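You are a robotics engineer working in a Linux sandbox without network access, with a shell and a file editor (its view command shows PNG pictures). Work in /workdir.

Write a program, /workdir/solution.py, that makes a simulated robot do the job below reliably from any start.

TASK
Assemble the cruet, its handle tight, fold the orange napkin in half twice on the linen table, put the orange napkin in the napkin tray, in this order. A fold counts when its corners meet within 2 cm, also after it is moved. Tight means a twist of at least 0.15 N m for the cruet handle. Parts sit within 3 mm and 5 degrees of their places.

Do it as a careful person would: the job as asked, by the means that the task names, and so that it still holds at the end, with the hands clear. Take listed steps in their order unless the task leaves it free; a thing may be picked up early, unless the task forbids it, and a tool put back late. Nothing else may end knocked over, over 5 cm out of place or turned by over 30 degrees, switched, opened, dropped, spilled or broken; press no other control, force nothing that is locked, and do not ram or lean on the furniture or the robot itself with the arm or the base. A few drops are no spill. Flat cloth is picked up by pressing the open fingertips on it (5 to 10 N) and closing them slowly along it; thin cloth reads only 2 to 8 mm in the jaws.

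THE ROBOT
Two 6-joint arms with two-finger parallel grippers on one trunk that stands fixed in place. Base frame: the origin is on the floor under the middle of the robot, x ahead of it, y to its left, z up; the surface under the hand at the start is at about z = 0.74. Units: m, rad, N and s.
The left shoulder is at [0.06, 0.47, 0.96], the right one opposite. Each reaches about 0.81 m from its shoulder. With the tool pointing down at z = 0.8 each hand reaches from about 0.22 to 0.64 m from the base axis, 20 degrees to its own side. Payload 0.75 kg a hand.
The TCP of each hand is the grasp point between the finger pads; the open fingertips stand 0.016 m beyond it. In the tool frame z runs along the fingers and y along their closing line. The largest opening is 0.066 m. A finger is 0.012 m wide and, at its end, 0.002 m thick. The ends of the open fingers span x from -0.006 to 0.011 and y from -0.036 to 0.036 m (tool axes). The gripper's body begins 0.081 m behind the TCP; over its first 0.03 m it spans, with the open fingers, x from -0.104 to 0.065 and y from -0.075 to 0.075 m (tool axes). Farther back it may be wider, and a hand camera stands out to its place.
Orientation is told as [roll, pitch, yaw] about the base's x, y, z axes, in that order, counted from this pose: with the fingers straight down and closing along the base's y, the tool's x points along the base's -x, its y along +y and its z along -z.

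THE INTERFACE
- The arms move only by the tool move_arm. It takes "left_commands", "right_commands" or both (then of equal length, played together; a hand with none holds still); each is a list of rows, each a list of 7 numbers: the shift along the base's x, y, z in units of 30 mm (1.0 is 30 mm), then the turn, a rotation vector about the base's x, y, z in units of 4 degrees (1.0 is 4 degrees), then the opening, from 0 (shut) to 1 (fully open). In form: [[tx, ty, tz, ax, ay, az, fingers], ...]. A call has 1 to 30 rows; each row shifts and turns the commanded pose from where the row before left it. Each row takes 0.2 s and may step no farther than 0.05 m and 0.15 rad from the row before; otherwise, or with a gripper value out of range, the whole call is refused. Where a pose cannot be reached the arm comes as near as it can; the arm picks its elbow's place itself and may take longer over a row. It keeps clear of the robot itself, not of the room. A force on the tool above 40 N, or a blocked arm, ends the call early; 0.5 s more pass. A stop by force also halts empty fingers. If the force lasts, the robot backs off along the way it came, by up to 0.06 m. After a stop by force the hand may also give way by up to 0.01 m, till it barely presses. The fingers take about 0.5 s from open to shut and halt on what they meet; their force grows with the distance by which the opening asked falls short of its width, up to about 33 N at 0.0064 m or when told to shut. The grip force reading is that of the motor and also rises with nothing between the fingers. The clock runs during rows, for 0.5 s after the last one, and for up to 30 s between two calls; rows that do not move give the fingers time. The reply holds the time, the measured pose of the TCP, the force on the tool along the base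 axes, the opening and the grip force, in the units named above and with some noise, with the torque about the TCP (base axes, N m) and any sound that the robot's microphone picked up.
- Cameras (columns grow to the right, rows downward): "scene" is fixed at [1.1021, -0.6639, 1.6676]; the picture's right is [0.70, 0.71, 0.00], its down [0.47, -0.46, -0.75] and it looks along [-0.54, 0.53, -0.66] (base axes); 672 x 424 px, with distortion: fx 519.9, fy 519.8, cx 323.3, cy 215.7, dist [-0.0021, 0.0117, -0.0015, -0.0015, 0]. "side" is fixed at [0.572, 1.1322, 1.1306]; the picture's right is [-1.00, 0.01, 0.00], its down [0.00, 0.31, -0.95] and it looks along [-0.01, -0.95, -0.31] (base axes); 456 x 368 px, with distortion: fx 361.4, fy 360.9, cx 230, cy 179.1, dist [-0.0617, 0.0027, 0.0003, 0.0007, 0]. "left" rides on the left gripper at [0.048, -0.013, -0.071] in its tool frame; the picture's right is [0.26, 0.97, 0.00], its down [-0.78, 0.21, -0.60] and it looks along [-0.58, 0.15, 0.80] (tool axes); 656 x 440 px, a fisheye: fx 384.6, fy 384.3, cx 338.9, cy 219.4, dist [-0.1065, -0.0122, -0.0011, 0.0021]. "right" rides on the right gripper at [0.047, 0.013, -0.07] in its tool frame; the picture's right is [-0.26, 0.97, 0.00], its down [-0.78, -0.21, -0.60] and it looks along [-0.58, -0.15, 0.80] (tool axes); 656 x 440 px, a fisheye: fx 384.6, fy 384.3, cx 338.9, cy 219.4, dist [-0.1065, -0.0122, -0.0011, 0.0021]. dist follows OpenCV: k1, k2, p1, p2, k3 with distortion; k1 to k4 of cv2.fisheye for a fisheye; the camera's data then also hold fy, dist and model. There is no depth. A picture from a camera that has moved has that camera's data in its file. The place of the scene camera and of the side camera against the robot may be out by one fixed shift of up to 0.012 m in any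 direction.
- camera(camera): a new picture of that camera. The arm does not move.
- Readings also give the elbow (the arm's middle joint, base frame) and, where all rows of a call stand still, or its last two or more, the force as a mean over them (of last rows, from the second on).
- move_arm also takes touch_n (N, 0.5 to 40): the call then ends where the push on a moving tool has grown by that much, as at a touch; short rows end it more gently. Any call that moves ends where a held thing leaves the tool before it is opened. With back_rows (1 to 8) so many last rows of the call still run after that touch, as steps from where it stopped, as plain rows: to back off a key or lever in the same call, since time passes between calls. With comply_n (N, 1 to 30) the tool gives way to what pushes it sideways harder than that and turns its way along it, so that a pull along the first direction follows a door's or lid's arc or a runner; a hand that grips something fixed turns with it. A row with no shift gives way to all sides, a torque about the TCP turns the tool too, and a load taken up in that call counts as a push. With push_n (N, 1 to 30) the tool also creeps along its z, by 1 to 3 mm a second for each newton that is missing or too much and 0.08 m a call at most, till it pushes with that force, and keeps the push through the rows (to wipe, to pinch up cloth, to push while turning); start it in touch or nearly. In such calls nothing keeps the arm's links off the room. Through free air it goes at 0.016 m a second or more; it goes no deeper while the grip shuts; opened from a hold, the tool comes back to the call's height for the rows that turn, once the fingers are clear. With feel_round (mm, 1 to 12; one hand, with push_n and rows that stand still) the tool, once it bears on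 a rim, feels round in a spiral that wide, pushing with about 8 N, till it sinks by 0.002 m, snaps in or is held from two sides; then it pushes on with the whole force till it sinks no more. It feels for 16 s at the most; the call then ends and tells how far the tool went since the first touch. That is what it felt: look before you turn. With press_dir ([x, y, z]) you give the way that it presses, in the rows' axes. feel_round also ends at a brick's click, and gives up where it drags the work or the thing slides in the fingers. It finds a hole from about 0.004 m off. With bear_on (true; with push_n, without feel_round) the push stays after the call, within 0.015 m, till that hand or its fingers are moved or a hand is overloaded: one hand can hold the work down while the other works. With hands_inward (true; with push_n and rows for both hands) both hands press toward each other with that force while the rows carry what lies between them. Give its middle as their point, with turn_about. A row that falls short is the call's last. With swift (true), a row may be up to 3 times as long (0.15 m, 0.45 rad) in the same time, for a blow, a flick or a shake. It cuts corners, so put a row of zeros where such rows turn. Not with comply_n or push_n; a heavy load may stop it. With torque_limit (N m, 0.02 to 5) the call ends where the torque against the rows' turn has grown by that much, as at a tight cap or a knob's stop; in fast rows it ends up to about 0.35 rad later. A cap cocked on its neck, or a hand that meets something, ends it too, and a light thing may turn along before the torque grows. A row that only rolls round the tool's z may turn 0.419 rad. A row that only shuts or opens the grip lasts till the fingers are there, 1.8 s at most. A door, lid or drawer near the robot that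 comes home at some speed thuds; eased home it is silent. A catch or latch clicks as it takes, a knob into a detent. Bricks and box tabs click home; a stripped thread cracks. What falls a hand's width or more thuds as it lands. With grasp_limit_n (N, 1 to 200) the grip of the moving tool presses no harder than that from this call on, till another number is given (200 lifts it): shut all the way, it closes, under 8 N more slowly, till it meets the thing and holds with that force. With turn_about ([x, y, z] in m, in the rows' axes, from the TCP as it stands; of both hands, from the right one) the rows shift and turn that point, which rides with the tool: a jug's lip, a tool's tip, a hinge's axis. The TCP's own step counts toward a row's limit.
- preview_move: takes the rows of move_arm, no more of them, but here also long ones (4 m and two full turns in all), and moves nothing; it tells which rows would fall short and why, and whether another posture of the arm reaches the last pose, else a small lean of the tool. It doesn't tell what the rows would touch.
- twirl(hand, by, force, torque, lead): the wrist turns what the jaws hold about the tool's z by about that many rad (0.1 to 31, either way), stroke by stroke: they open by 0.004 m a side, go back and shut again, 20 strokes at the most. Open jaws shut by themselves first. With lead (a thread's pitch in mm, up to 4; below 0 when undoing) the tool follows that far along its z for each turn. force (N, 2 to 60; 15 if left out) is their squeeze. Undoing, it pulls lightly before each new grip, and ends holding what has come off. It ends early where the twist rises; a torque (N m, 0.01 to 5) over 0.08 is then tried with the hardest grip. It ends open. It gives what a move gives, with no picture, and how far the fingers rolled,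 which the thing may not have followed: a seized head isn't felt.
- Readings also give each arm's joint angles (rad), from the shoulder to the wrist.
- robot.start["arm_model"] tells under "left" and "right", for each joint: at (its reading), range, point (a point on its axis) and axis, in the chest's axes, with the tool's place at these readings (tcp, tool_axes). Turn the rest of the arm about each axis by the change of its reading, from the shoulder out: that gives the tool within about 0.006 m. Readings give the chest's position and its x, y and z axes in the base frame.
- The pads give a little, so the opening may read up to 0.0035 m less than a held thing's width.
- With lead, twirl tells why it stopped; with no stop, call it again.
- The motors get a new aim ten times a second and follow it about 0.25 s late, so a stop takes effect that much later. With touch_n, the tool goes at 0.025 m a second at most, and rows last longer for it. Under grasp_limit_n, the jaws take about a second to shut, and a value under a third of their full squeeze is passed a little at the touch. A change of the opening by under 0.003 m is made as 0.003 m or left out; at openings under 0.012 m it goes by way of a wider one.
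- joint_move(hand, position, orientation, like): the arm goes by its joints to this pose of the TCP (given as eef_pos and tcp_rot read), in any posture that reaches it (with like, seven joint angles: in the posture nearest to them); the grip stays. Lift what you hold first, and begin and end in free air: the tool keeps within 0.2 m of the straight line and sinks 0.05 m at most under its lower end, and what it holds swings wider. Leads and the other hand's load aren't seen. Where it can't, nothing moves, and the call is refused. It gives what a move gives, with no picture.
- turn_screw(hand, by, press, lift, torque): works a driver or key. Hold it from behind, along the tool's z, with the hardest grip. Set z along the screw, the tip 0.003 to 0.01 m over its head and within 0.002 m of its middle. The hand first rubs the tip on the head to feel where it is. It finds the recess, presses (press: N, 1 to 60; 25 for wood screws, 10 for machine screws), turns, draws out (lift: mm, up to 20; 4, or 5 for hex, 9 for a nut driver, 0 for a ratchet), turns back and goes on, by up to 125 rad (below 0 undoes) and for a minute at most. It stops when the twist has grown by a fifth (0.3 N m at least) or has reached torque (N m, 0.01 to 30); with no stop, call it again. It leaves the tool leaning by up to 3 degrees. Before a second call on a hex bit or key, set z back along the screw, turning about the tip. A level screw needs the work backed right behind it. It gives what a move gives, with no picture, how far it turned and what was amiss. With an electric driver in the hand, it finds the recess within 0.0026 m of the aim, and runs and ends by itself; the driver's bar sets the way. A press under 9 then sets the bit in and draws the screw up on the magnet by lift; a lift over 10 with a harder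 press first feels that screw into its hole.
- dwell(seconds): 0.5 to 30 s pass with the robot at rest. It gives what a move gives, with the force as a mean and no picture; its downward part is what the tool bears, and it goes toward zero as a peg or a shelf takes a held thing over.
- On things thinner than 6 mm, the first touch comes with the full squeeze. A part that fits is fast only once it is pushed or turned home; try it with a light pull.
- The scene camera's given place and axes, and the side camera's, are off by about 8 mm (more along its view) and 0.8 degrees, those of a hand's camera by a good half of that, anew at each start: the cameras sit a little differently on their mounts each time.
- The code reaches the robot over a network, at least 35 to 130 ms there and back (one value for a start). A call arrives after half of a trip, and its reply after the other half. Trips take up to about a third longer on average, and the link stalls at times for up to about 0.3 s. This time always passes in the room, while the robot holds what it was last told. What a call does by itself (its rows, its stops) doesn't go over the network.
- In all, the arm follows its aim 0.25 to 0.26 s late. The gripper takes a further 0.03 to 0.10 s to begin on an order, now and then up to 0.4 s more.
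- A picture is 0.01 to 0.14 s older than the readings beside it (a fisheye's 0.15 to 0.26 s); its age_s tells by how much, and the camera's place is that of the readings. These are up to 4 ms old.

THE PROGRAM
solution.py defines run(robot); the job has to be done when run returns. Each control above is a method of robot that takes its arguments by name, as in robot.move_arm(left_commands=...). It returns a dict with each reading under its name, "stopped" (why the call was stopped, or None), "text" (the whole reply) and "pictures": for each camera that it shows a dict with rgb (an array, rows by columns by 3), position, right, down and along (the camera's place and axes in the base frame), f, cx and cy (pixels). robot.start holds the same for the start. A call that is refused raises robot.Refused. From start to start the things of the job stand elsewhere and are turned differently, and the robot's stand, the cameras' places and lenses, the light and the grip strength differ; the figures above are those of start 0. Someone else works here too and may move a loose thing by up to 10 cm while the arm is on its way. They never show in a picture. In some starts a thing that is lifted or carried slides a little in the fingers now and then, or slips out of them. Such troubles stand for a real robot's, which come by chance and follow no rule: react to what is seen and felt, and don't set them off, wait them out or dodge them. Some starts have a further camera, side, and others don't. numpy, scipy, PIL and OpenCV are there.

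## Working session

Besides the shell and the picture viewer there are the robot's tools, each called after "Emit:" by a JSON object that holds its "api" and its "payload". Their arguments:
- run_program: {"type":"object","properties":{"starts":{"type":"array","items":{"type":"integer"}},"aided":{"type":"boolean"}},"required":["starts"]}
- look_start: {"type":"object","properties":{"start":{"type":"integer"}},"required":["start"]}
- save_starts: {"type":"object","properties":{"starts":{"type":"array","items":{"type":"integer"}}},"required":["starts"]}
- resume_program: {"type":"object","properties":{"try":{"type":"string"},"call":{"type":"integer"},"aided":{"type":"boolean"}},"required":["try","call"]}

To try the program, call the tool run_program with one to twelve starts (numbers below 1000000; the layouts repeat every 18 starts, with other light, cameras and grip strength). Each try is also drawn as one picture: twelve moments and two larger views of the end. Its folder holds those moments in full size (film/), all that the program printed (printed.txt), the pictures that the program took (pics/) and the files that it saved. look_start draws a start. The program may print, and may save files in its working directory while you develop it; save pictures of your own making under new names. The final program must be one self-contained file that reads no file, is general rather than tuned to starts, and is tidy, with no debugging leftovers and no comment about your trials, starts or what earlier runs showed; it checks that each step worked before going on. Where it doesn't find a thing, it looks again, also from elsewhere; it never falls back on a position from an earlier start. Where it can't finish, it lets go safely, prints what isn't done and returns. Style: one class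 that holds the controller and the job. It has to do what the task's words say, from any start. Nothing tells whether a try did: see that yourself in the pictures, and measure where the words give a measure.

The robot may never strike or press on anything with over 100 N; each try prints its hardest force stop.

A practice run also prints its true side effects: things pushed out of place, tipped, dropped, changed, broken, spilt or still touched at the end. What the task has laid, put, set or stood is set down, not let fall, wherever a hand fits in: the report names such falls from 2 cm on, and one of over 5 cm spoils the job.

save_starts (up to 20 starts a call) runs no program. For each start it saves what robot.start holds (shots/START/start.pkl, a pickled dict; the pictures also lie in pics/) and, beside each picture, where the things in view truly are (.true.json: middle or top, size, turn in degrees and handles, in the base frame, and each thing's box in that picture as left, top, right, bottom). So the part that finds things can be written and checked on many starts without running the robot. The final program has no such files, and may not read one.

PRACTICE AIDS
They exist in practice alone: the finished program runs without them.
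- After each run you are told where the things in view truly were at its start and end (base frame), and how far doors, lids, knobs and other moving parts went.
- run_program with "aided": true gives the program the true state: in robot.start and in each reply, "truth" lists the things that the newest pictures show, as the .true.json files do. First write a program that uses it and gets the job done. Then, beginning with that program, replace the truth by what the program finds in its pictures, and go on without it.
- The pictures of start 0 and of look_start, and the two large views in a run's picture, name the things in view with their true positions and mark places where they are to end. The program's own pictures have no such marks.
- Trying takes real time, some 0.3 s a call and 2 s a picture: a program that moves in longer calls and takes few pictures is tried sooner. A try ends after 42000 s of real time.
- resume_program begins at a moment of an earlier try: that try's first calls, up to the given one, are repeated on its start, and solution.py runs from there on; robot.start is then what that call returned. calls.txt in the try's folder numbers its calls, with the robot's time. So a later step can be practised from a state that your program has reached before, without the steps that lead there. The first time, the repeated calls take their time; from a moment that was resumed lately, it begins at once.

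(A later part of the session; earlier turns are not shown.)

View /workdir/tmp/m.png

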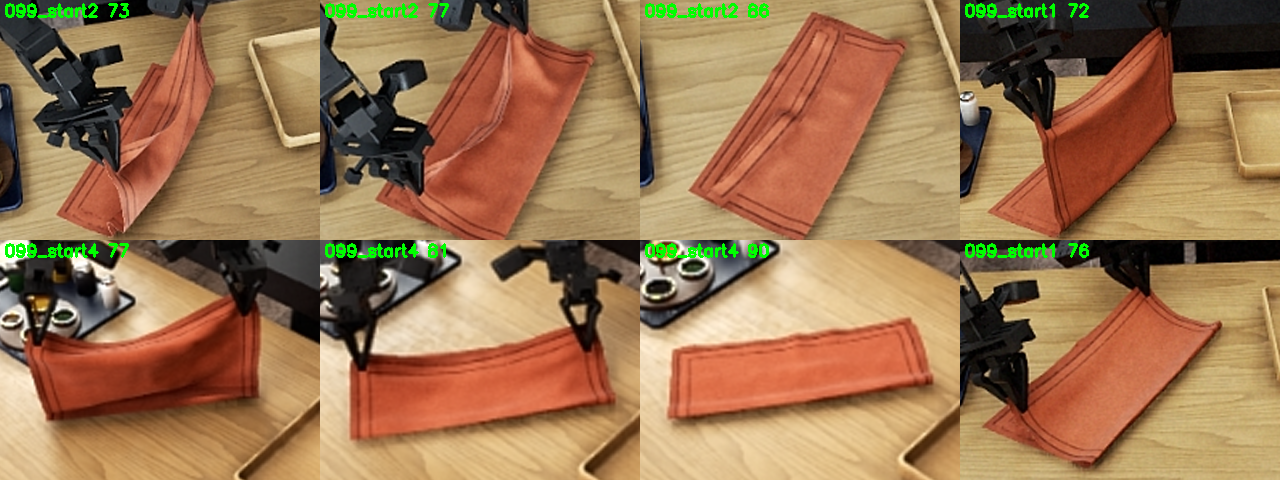

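```bash
cd /workdir && cat src/10_head.py && cat src/20_geom.py
```

```text
"""Assemble the cruet, fold the orange napkin twice and lay it in the napkin tray."""
import re
from types import SimpleNamespace as Record

import cv2
import numpy as np
from scipy.optimize import least_squares
from scipy.spatial.transform import Rotation

HANDS = ("left", "right")
UP = np.array([0.0, 0.0, 1.0])
UPRIGHT = np.eye(3)
FINGERS_DOWN = np.diag([-1.0, 1.0, -1.0])
JOINTS = [0, 1, 3, 4, 5, 6]           # the readings that belong to real joints
OPENING = 0.066
TIP = 0.016                           # fingertips beyond the TCP
TIPS = np.array([0.0033, 0, TIP])     # their middle, in the tool frame
TABLE_Z = 0.74
TRAY_Z = TABLE_Z + 0.004              # floor of the cruet tray
CLOTH_Z = TABLE_Z + 0.001
SIDE = {"left": 1, "right": -1}

# A joint rests off its aim by its sag and its friction; both grow with gravity's lever (m).
SAG = np.array([0.0, 0.026, 0.018, 0.063, 0.040, 0.0])
FRICTION = np.array([0.0045, 0.001, 0.0, 0.0033, 0.0024, 0.0057])
FRICTION_BY_LEVER = np.array([0.0, 0.0154, 0.028, 0.058, 0.018, 0.0])

# How far an arm may be from its model (joints, shift, base tilt, turn of its camera), and the scene camera.
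ARM_DOUBT = np.r_[np.radians([1.2, 0.5, 0.5, 3, 3, 3]), [0.004] * 3, np.radians([0.3, 0.3, 0.4, 0.4, 0.4])]
SCENE_DOUBT = np.r_[[0.01] * 3, [0.012] * 3]

# How far a thing's place (3) and turn (3) may be from where it is expected.
ROUGH = [0.02, 0.02, 0.01, 0.06, 0.06, 0.2]
STANDING = [0.01, 0.01, 0.0015, 0.002, 0.002, 0.1]
GRIPPED = [0.005, 0.001, 0.005, 0.004, 0.04, 0.001]

# Merits of a match between a shape and a picture.
LIKELY, SURE = 0.45, 0.6
NO_MATCH = Record(merit=0.0)

# Straight edges of a finger's silhouette and two convex blocks that cover it:
# tool frame, y counted outward from the pad.
FINGER_EDGES = np.array([[(15.48, 17.39, -20), (8.2, 1.69, 16)],
                         [(7.5, 0.07, 15.86), (-1, 0.07, 15.86)],
                         [(-1.62, 0.07, 15.86), (-15.74, 3.94, -25)]]) / 1000
FINGER_BLOCKS = np.array([
    [(8.5, 0, 16), (-2, 0, 16), (8.5, 2, 16), (-2, 2, 16),
     (20, 5, -42), (20, 28, -42), (-22, 5, -42), (-22, 28, -42)],
    [(-22, 5, -42), (-22, 30, -42), (28, 6, -45), (28, 32, -45),
     (28, 7, -64), (28, 32, -64), (-32, 8, -70), (-32, 45, -70)]]) / 1000


def turned_shape(solids, circles, rims=()):
    """A thing made of upright tubes (x, y, inner r, outer r, z0, z1) with circular edges (x, y, r, z)."""
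    return Record(solids=np.array(solids) / 1000, circles=np.array([*rims, *circles]) / 1000, rims=len(rims))


def pot_shape(r):
    return turned_shape([(0, 0, 0, r, 0, 46), (0, 0, 0, 0.8 * r, 52, 58)],
                        [(0, 0, 0.8 * r, 58), (0, 0, 0.8 * r, 52), (0, 0, r, 46), (0, 0, r, 1.3)])


# grip_z: height of the fingertips on the part; seat: its place on the stand (m).
PARTS = {
    "column": Record(shape=turned_shape([(0, 0, 0, 10.3, 0, 55)], [(0, 0, 10.3, 55), (0, 0, 3.1, 55), (0, 0, 10.3, 0)]),
                     radius=0.0103, height=0.055, grip_z=0.02, seat=np.array([0, 0, 0.012]), colour="brown"),
    "handle": Record(shape=turned_shape([(0, 0, 0, 12.5, 20, 35.7), (0, 0, 0, 11, 0, 10.5), (0, 0, 0, 9, 36, 39)],
                                        [(0, 0, 12.5, 35.7), (0, 0, 12.5, 20), (0, 0, 11, 10.5), (0, 0, 11, 0)]),
                     radius=0.0125, height=0.041, grip_z=0.007, seat=np.array([0, 0, 0.067]), colour="gold"),
    "mustard": Record(shape=pot_shape(23.9), radius=0.024, height=0.062, grip_z=0.02,
                      seat=np.array([-0.0333, -0.0333, 0.012]), colour="gold"),
    "oregano": Record(shape=pot_shape(18.4), radius=0.0185, height=0.062, grip_z=0.02,
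                      seat=np.array([-0.0333, 0.0333, 0.012]), colour="green"),
    "pepper": Record(shape=pot_shape(20.9), radius=0.021, height=0.062, grip_z=0.02,
                     seat=np.array([0.0333, 0.0333, 0.012]), colour="black"),
    "salt": Record(shape=pot_shape(16), radius=0.016, height=0.062, grip_z=0.02,
                   seat=np.array([0.0333, -0.0333, 0.012]), colour="white"),
}
POTS = ("mustard", "oregano", "pepper", "salt")
RINGS = [(*PARTS[name].seat[:2] * 1000, PARTS[name].radius * 1000 + 4) for name in POTS]
RING_Z = 0.024
ROD_Z = 0.078
THREAD_Z = 0.070
CLEAR_Z = TRAY_Z + ROD_Z + 0.013      # above all of the cruet but its fitted handle
STAND_RADIUS = 0.0764
STROKE = 4.4                          # of the wrist when it screws the handle on
TIGHT = 0.25                          # twist to reach, with a margin for the noise of its reading
STAND = turned_shape(
    [(0, 0, 0, 76.4, 9, 12), (0, 0, 0, 2.8, 12, 76)] + [(x, y, r - 3.5, r, 12, 24) for x, y, r in RINGS],
    [(0, 0, 76.4, 12.3)] + [(x, y, r - inset, z) for x, y, r in RINGS for inset, z in ((3.5, 24), (0, 12.3), (3.5, 12))],
    [(x, y, r, 24) for x, y, r in RINGS])
BRASS = np.array([0.3, 0.7, -0.8])    # colour weights under which a ring's rim stands out

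HALF = 0.177                          # of the napkin's side
SPAN = 0.316                          # between the fingertips that hold its hem
TOE_IN = 0.0
RIM, RIM_Z = 0.23, TABLE_Z + 0.03     # the napkin tray's rim

# Where the arms reach well: the middle of the open napkin's near hem and of the folded one's, each facing
# into the cloth, and the point to which the strip's end is drawn before it is turned over.
OPEN_HEM = Record(origin=np.array([0.352, -0.01, CLOTH_Z]), yaw=0.0)
FOLDED_HEM = Record(origin=np.array([0.448, -0.1, CLOTH_Z]), yaw=0.97)
DRAWN_IN = np.array([0.235, -0.05, CLOTH_Z])

# Ways to slip under a raised hem: the jaws' opening, their slant and roll, how high and how far from the raised
# point the lower finger enters, and how far from the corner's two edges it grips.
UNDER_PLEAT = Record(opening=0.055, slant=0.25, roll=0.0, height=0.004, gap=0.028, grip=(0.024, 0.022))
UNDER_CORNER = Record(opening=0.066, slant=0.1, roll=0.6, height=0.008, gap=0.067, grip=(0.023, 0.022))
UNDER_FOLD = Record(opening=0.06, slant=0.5, roll=0.3, height=0.005, gap=0.038, grip=(0.022, 0.024))

# Paths of the fingertips (ahead, height, pitch and the left hand's roll), with a look before each new leg.
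LAYING = (((0.03, 0.28, 0), (0.07, 0.245, 0), (0.13, 0.18, 0.1)),
          ((0.175, 0.125, 0.2), (0.125, 0.09, 0.5), (0.065, 0.035, 0.5)),
          ((0.031, 0.012, 0.25),))
FLIPPING = (((-0.16, 0.14, -0.4, 1.8), (-0.08, 0.095, -0.6, 2.2), (-0.05, 0.055, -0.6, 2.4)),
            ((-0.034, 0.018, -0.4, 2.4),))
OVERLAP = {"left": 0.01, "right": 0.002}


class Unfinished(Exception):
    """A step that could not be done."""


def turn(vector):
    return cv2.Rodrigues(np.asarray(vector, float))[0]


def turn_vector(matrix):
    return Rotation.from_matrix(matrix).as_rotvec()


def norm(vector):
    return np.linalg.norm(vector, axis=-1)


def unit(vector):
    return vector / (norm(vector)[..., None] + 1e-12)


def at_height(point, z):
    return np.array([point[0], point[1], z])


def heading(vector):
    return np.arctan2(vector[1], vector[0])


def bearing(yaw):
    return np.array([np.cos(yaw), np.sin(yaw), 0.0])


def pointing_down(yaw, lean=0.0):
    """Tool axes with the camera facing along yaw and the fingers leaning that way."""
    return turn(UP * yaw) @ turn([0, -lean, 0]) @ FINGERS_DOWN


def pitched(hand, yaw, pitch, lean=0.0):
    """Tool axes that close along yaw, with the fingers pitched that way and the camera facing the other hand."""
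    return turn(-pitch * bearing(yaw + np.pi / 2)) @ pointing_down(yaw - SIDE[hand] * np.pi / 2, lean)


def off(frame, ahead, left=0.0, height=CLOTH_Z - TABLE_Z):
    """The point so far ahead and to the left of a frame's origin, at a height over the table."""
    return at_height(frame.origin + turn(UP * frame.yaw) @ [ahead, left, 0], TABLE_Z + height)


def viewpoint(target, height, yaw, back):
    """A tool pose at a height over the table from which the hand's camera sees a target."""
    return at_height(target - back * bearing(yaw), TABLE_Z + height), pointing_down(yaw)


def forward(chain, angles):
    """TCP, tool axes, joint axes and joint points at these joint angles."""
    spin, shift, axes, points = np.eye(3), np.zeros(3), [], []
    for axis, point, angle in zip(chain.axes, chain.points, angles - chain.rest):
        axes.append(spin @ axis)
        points.append(spin @ point + shift)
        step = turn(axis * angle)
        shift, spin = shift + spin @ (point - step @ point), spin @ step
    return spin @ chain.tcp + shift, spin @ chain.tool, np.array(axes), np.array(points)


def overreach(chain, pose, stretch):
    """By how much a pose takes the wrist beyond a share of the arm's length."""
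    shoulder, elbow, wrist = chain.points[[1, 2, 4]]
    way = pose[0] + pose[1] @ chain.tool.T @ (wrist - chain.tcp) - shoulder
    return unit(way) * max(0.0, norm(way) - stretch * (norm(elbow - shoulder) + norm(wrist - elbow)))


def inverse(chain, pose, angles):
    """The joint angles near the given ones that bring the tool to a pose, or as near as the arm reaches."""
    pose = pose[0] - overreach(chain, pose, 0.993), pose[1]
    for _ in range(30):
        tcp, tool, axes, points = forward(chain, angles)
        error = np.r_[pose[0] - tcp, turn_vector(pose[1] @ tool.T)]
        if np.abs(error).max() < 1e-6:
            break
        slope = np.c_[np.cross(axes, tcp - points), axes].T
        angles = angles + np.clip(np.linalg.solve(slope.T @ slope + 1e-5 * np.eye(6), slope.T @ error), -0.2, 0.2)
    return angles


def with_errors(chain, errors):
    """A chain with offsets of its six joints, a shift of its tool at rest and a tilt of its base."""
    bent = Record(**{**vars(chain), "rest": chain.rest - errors[:6]})
    tilt = turn([*errors[9:11], 0])
    shift = chain.tcp + errors[6:9] - tilt @ forward(bent, chain.rest)[0]
    return Record(rest=bent.rest, points=chain.points @ tilt.T + shift, axes=chain.axes @ tilt.T,
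                  tcp=tilt @ chain.tcp + shift, tool=tilt @ chain.tool)


def joint_lead(chain, angles, senses):
    """How far each joint's aim has to lie beyond an angle that it approaches in the given sense."""
    tcp, tool, axes, points = forward(chain, angles)

    def lever(mass):
        return (np.cross(mass - points, -UP) * axes).sum(1)

    load = (lever(tcp + tool @ [0.005, 0, -0.107]) + lever(points[4]) * [0, 0.33, 0.33, 0, 0, 0]
            + lever(points[2]) * [0, 1.24, 0, 0, 0, 0])
    return senses * (FRICTION + FRICTION_BY_LEVER * np.abs(load)) - SAG * load


def between(start, end, count):
    """Evenly spaced poses from just after start up to end."""
    spin = turn_vector(end[1] @ start[1].T)
    return [(start[0] + (end[0] - start[0]) * t, turn(spin * t) @ start[1]) for t in np.arange(1, count + 1) / count]


def project(view, points):
    """Pixels of points in space."""
    x, y, z = np.moveaxis((np.asarray(points) - view.place) @ view.axes, -1, 0)
    k = view.dist
    if view.fisheye:
        r = np.hypot(x, y) + 1e-12
        angle = np.minimum(np.arctan2(r, z), 1.4)
        gain = angle * np.polyval([k[3], k[2], k[1], k[0], 1], angle ** 2) / r
        return np.stack([x * gain, y * gain], -1) * view.focal + view.centre
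    x, y = x / np.maximum(z, 1e-3), y / np.maximum(z, 1e-3)
    r2 = np.minimum(x * x + y * y, 2.0)
    gain = np.polyval([k[4], k[1], k[0], 1], r2)
    return np.stack([x * gain + 2 * k[2] * x * y + k[3] * (r2 + 2 * x * x),
                     y * gain + 2 * k[3] * x * y + k[2] * (r2 + 2 * y * y)], -1) * view.focal + view.centre


def sample(image, pixels):
    """Image values at pixels; zero outside."""
    grid = np.clip(pixels, -9, 9999).astype(np.float32).reshape(-1, pixels.shape[-2], 2)
    return cv2.remap(image, grid, None, cv2.INTER_LINEAR).reshape(pixels.shape[:-1] + image.shape[2:])


def level_grid(centre, half, step):
    """Points of a level square, rows along x and columns along y."""
    ticks = np.arange(-half, half + step / 2, step)
    return np.stack(np.meshgrid(ticks, ticks, [0.0], indexing="ij"), -1)[:, :, 0] + centre


def unhidden(points, eye, solids):
    """Which points an eye above them sees past upright tubes."""
    slope = (eye - points)[:, :2] / np.maximum((eye - points)[:, 2:], 1e-4)
    seen = np.ones(len(points), bool)
    for x, y, inner, outer, z0, z1 in solids:
        low, high = np.maximum(z0 - points[:, 2], 0), z1 - points[:, 2]
        entry = points[:, :2] + slope * low[:, None] - (x, y)
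        run = slope * (high - low)[:, None]
        nearest = norm(entry + run * np.clip(-(entry * run).sum(1) / (norm(run) ** 2 + 1e-14), 0, 1)[:, None])
        farthest = np.maximum(norm(entry), norm(entry + run))
        seen &= ~((high > low + 1e-4) & (nearest < outer - 1e-4) & (farthest > inner + 1e-4))
    return seen


def outline(shape, eye):
    """Points, tangents and rim flags of the edges that a shape shows to an eye, all in the shape's frame."""
    rows = []
    for index, (x, y, r, z) in enumerate(shape.circles):
        a = np.linspace(0, 2 * np.pi, int(np.clip(r * 3500, 24, 100)), endpoint=False)
        rows.append(np.c_[x + r * np.cos(a), y + r * np.sin(a), z + 0 * a,
                          -np.sin(a), np.cos(a), 0 * a, 0 * a + (index < shape.rims)])
    for x, y, _, r, z0, z1 in shape.solids:
        toward = eye[:2] - (x, y)
        for side in (-1, 1):
            a = np.arctan2(toward[1], toward[0]) + side * np.arccos(min(1.0, r / (norm(toward) + 1e-9)))
            heights = np.arange(z0 + 0.002, z1 - 0.001, 0.002) if norm(toward) > 1.3 * r else []
            rows += [[(x + r * np.cos(a), y + r * np.sin(a), z, 0, 0, 1, 0)] for z in heights]
    rows = np.vstack(rows)
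    rows = rows[unhidden(rows[:, :3], eye, shape.solids)]
    return rows[:, :3], rows[:, 3:6], rows[:, 6] > 0


def edge_normals(view, points, tangents):
    pixels = project(view, points)
    along = unit(project(view, points + 1e-4 * unit(tangents)) - pixels)
    return pixels, np.stack([-along[..., 1], along[..., 0]], -1)


def find_edges(image, pixels, normals, reach, weights=None):
    """Offset along each normal to the best edge within reach, and its strength.

    Where a row of weights isn't zero, only a fall of that mix of colours counts as an edge."""
    steps = np.arange(-reach - 1, reach + 1.01, 0.5)
    profile = sample(image, pixels[:, None] + normals[:, None] * steps[:, None])
    change = profile[:, 2:] - profile[:, :-2]
    strength = norm(change)
    if weights is not None:
        fall = np.maximum(-(change * weights[:, None]).sum(2), 0)
        strength = np.where(weights.any(1)[:, None], fall, strength)
    before, here, after = strength[:, :-2], strength[:, 1:-1], strength[:, 2:]
    merit = (here >= after) * (here > before) * np.sqrt(here) * np.exp(-0.5 * (steps[2:-2] / (0.8 * reach)) ** 2)
    best = np.arange(len(pixels)), merit.argmax(1)
    fine = 0.25 * (before[best] - after[best]) / (before[best] - 2 * here[best] + after[best] - 1e-6)
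    return steps[2:-2][best[1]] + np.clip(fine, -0.5, 0.5), here[best] * (merit[best] > 0)


def fit_shape(view, shape, pose, spread, slack, others=(), prior=None):
    """Lay a shape's edges on the picture's, which lie within slack (m) of them.

    spread: how far its place (3) and turn (3) may be from the prior."""
    place, axes = pose
    prior = prior or pose
    stiffness = np.diag(1 / np.square(spread))
    support, count = 0.0, 0
    scale = view.focal[0] / norm(place + axes @ shape.circles[0, [0, 1, 3]] - view.place)
    grain = max(1.0, 0.0004 * scale)
    for reach in np.round(np.geomspace(max(4.0, slack * scale / grain), 2.0, 5)):
        local, tangents, rim = outline(shape, (view.place - place) @ axes)
        points = place + local @ axes.T
        pixels, normals = edge_normals(view, points, tangents @ axes.T)
        seen = (sample(view.free, pixels) > 0.99) & unhidden(points, view.place, others)
        count = seen.sum()
        if count < 15:
            return Record(place=place, axes=axes, support=0.0, count=count)
        local, pixels, normals = local[seen], pixels[seen], normals[seen]
        offsets, strength = find_edges(view.image, pixels, normals * grain, reach, rim[seen, None] * BRASS)
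        targets, normals = pixels + normals * grain * offsets[:, None], normals / grain
        trust = np.clip((strength - 4) / 8, 0, 1) * np.where(rim[seen], max(1.0, reach / 2), 1.0)
        for _ in range(3):
            arms = local @ axes.T
            pixels = project(view, place + arms)
            miss = ((pixels - targets) * normals).sum(1)
            slope = np.stack([((project(view, place + arms + 1e-5 * e) - pixels) * normals).sum(1) / 1e-5
                              for e in np.eye(3)], 1)
            slope = np.c_[slope, np.cross(arms, slope)]
            weight = trust / (1 + (4 * miss / reach) ** 2) / (0.5 * reach) ** 2
            drift = np.r_[place - prior[0], turn_vector(axes @ prior[1].T)]
            step = -np.linalg.solve(slope.T @ (slope * weight[:, None]) + stiffness,
                                    slope.T @ (weight * miss) + stiffness @ drift)
            place, axes = place + step[:3], turn(step[3:]) @ axes
        support = float(np.mean((np.abs(miss) < 1.2) * np.minimum(trust, 1)))
    return Record(place=place, axes=axes, support=support, count=count)


def circle_score(view, grid, radius, width):
    """How well a circle about each point of a level grid lies on edges of the picture."""
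    step = grid[1, 0, 0] - grid[0, 0, 0]
    pixels = project(view, grid)
    flat = cv2.GaussianBlur(sample(view.image, pixels), (0, 0), 0.7)
    gx, gy = np.gradient(flat, axis=(0, 1))
    field = ((gx + 1j * gy) ** 2).sum(2)
    field *= cv2.erode(sample(view.free, pixels), np.ones((3, 3))) / (np.abs(field) + 60)
    spots = level_grid(np.zeros(3), step * np.ceil((radius + 3 * width) / step), step) @ [1, 1j, 0]
    band = np.exp(-0.5 * ((np.abs(spots) - radius) / width) ** 2)
    kernel = band / band.sum() * np.exp(2j * np.angle(spots))
    return sum(cv2.filter2D(np.ascontiguousarray(part(field)), -1, np.ascontiguousarray(part(kernel)),
                            borderType=cv2.BORDER_CONSTANT) for part in (np.real, np.imag))


def peaks(score, count):
    """Indices of the highest local maxima of a map."""
    rows, columns = np.nonzero((score >= cv2.dilate(score, np.ones((7, 7)))) & (score > 0))
    order = np.argsort(-score[rows, columns])[:count]
    return list(zip(rows[order], columns[order]))


def coloured(rgb, colour):
    """Which pixels are of the named colour."""
    hsv = cv2.cvtColor(rgb.reshape(1, -1, 3).astype(np.float32) / 255, cv2.COLOR_RGB2HSV).reshape(rgb.shape)
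    hue, saturation, value = np.moveaxis(hsv, -1, 0)
    hue = (hue + 60) % 360 - 60
    return {"gold": (hue > 25) & (hue < 65) & (saturation > 0.35),
            "green": (hue > 70) & (hue < 180) & (saturation > 0.25),
            "brown": (hue > -25) & (hue < 36) & (saturation > 0.15) & (value < 0.85),
            "black": value < 0.4,
            "chrome": saturation * value < 0.25,
            "white": (saturation < 0.35) & (value > 0.35)}[colour]


def cloth_votes(view, grid):
    """For each point of a grid: 1 where the view shows orange cloth, -1 where it shows wood, else 0."""
    pixels = project(view, grid)
    rgb = sample(cv2.GaussianBlur(view.rgb, (0, 0), 0.8), pixels)
    hue, saturation, value = np.moveaxis(cv2.cvtColor(rgb / 255, cv2.COLOR_RGB2HSV), -1, 0)
    hue = (hue + 60) % 360 - 60
    exposure = rgb[..., 0] / max(222.0, np.percentile(view.rgb[..., 0], 99.5))
    limit = np.interp(exposure, [0.3, 0.55, 0.9, 0.96, 1.0], [20, 22.5, 27, 29.5, 35])
    cloth = (hue > 3) & (hue < limit) & (saturation > 0.42) & (value > 0.2)
    wood = (hue >= limit) & (hue < 70) & (value > 0.2)
    return (cloth.astype(np.float32) - wood) * (sample(view.free, pixels) > 0.99)


def largest_patch(mask):
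    """The largest connected patch of a mask, with its holes filled."""
    mask = cv2.morphologyEx(mask.astype(np.uint8), cv2.MORPH_CLOSE, np.ones((3, 3)))
    mask = cv2.morphologyEx(mask, cv2.MORPH_OPEN, np.ones((3, 3)))
    contours = cv2.findContours(mask, cv2.RETR_EXTERNAL, cv2.CHAIN_APPROX_NONE)[0]
    patch = np.zeros_like(mask)
    if contours:
        cv2.drawContours(patch, [max(contours, key=cv2.contourArea)], 0, 1, -1)
    return patch


def cloth_corner(view, near, inward, radius):
    """The cloth's corner within radius of near, where two edges leave in about the two inward directions, or None."""
    grid = level_grid(near, radius + 0.06, 0.001)
    patch = largest_patch(cloth_votes(view, grid) > 0)
    open_view = cv2.erode(sample(view.free, project(view, grid)), np.ones((7, 7)), borderValue=0) > 0.99
    rim = grid[(cv2.morphologyEx(patch, cv2.MORPH_GRADIENT, np.ones((3, 3))) > 0) & open_view][:, :2]
    close = rim[norm(rim - near[:2]) < radius]
    if len(close) < 20:
        return None
    ways = np.array(inward)[:, :2]
    corner = close[(close @ ways.sum(0)).argmin()]
    for band in (0.35, 0.15, 0.1):
        normals, levels = [], []
        for index, way in enumerate(ways):
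            along, across = (rim - corner) @ way, (rim - corner) @ [-way[1], way[0]]
            edge = rim[(along > 0.004) & (along < 0.06) & (np.abs(across) < 0.002 + band * along)]
            if len(edge) < 12:
                return None
            if np.ptp(edge @ way) > 0.025:
                line = np.linalg.svd(edge - edge.mean(0), full_matrices=False)[2][0]
                ways[index] = line * np.sign(line @ way)
            normals.append(np.array([-way[1], way[0]]))
            levels.append(normals[-1] @ edge.mean(0))
        if abs(ways[0] @ ways[1]) > 0.5:
            return None
        corner = np.linalg.solve(normals, levels)
    return at_height(corner, near[2])


def cloth_slopes(view, grid):
    """On a grid, vectors up to 1 long that point from wood into cloth where the view shows the two meet."""
    votes = cloth_votes(view, grid)
    cloth, wood = [cv2.GaussianBlur(np.float32(votes * sign > 0), (0, 0), 2) for sign in (1, -1)]
    return unit(np.stack(np.gradient(cloth - wood), -1)) * 4 * (cloth * wood)[..., None]


def fit_edges(views, frame, path, radius, swing):
    """Shift and turn a frame until a path in it has the cloth on its left and wood on its right; None if it hasn't."""
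    step, best, path = 0.0015, NO_MATCH, np.array(path)
    runs = [np.linspace(start, end, int(norm(end - start) / 0.005) + 1)[1:-1] for start, end in zip(path, path[1:])]
    points = np.vstack(runs)
    normals = np.vstack([np.tile(unit(run[1] - run[0]) @ [[0, 1], [-1, 0]], (len(run), 1)) for run in runs])
    grid = level_grid(at_height(frame.origin, CLOTH_Z), step * np.ceil((radius + norm(path).max()) / step + 2), step)
    slopes = sum(cloth_slopes(view, grid) * (0.3 / (0.1 + norm(grid - view.place)))[..., None] for view in views)
    shifts = level_grid(np.zeros(3), step * round(radius / step), step)
    for yaw in frame.yaw + np.linspace(-swing, swing, 41):
        spin = turn(UP * yaw)[:2, :2]
        cells = np.round(points @ spin.T / step).astype(int) + (len(grid) - len(shifts)) // 2
        merits = np.mean([slopes[x:x + len(shifts), y:y + len(shifts)] @ normal
                          for (x, y), normal in zip(cells, normals @ spin.T)], 0) - 0.3 * norm(shifts)
        if merits.max() > best.merit:
            best = Record(merit=merits.max(), yaw=yaw, origin=frame.origin + shifts.reshape(-1, 3)[merits.argmax()])
    return best if best.merit > 0.25 else None


def inward_ways(corners, index):
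    return unit(corners[[index - 1, (index + 1) % 4]] - corners[index])


def cloth_outline(views, facing):
    """The cloth's points, area, turn and corners (near left, near right, far right, far left), or None."""
    grid = level_grid(np.array([0.5, 0.05, CLOTH_Z]), 0.45, 0.002)
    votes = sum(cloth_votes(view, grid) / norm(grid - view.place) ** 3 for view in views)
    points = grid[largest_patch(votes > 0) > 0]
    if len(points) < 2000:
        return None
    yaw = nearest_quarter(np.radians(cv2.minAreaRect(np.float32(points[:, :2] * 1000))[2]), facing)
    diagonals = np.array([[-1, 1, 0], [-1, -1, 0], [1, -1, 0], [1, 1, 0]]) @ turn(UP * yaw).T
    return Record(points=points, area=len(points) * 0.002 ** 2, yaw=yaw, corners=points[(points @ diagonals.T).argmax(0)],
                  size=np.ptp(points @ turn(UP * yaw), axis=0)[:2])


def nearest_quarter(yaw, facing):
    """Of a square's four directions, the one nearest to facing."""
    return facing + (yaw - facing + np.pi / 4) % (np.pi / 2) - np.pi / 4


def square_rim(views, near):
    """The middle and turn of the napkin tray's rim, found by its four sides within 0.17 m of near, or None."""
    step, best = 0.002, NO_MATCH
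    half = round(RIM / 2 / step)
    for yaw in np.radians(np.arange(45, 135, 2)):
        grid = level_grid(np.zeros(3), RIM / 2 + 0.17, step) @ turn(UP * yaw).T + near
        pixels = [project(view, grid) for view in views]
        lights = [np.log(sample(view.image, at).sum(-1) + 30) for view, at in zip(views, pixels)]
        shown = [sample(view.free, at) > 0.99 for view, at in zip(views, pixels)]
        sides = []
        for axis, window in enumerate(((2 * half - 20, 3), (3, 2 * half - 20))):
            edges = sum(np.minimum(np.abs(np.gradient(light, axis=axis)) / 0.04, 1) * seen
                        for light, seen in zip(lights, shown)) / np.maximum(sum(shown), 1)
            sides += [np.roll(cv2.blur(edges, window), shift, axis) for shift in (-half, half)]
        merits = (np.prod(sides, 0).clip(0) ** 0.25)[half:-half, half:-half]
        if merits.max() > best.merit:
            best = Record(merit=merits.max(), yaw=yaw, middle=grid[half:-half, half:-half].reshape(-1, 3)[merits.argmax()])
    return best if best.merit > 0.3 else None
```

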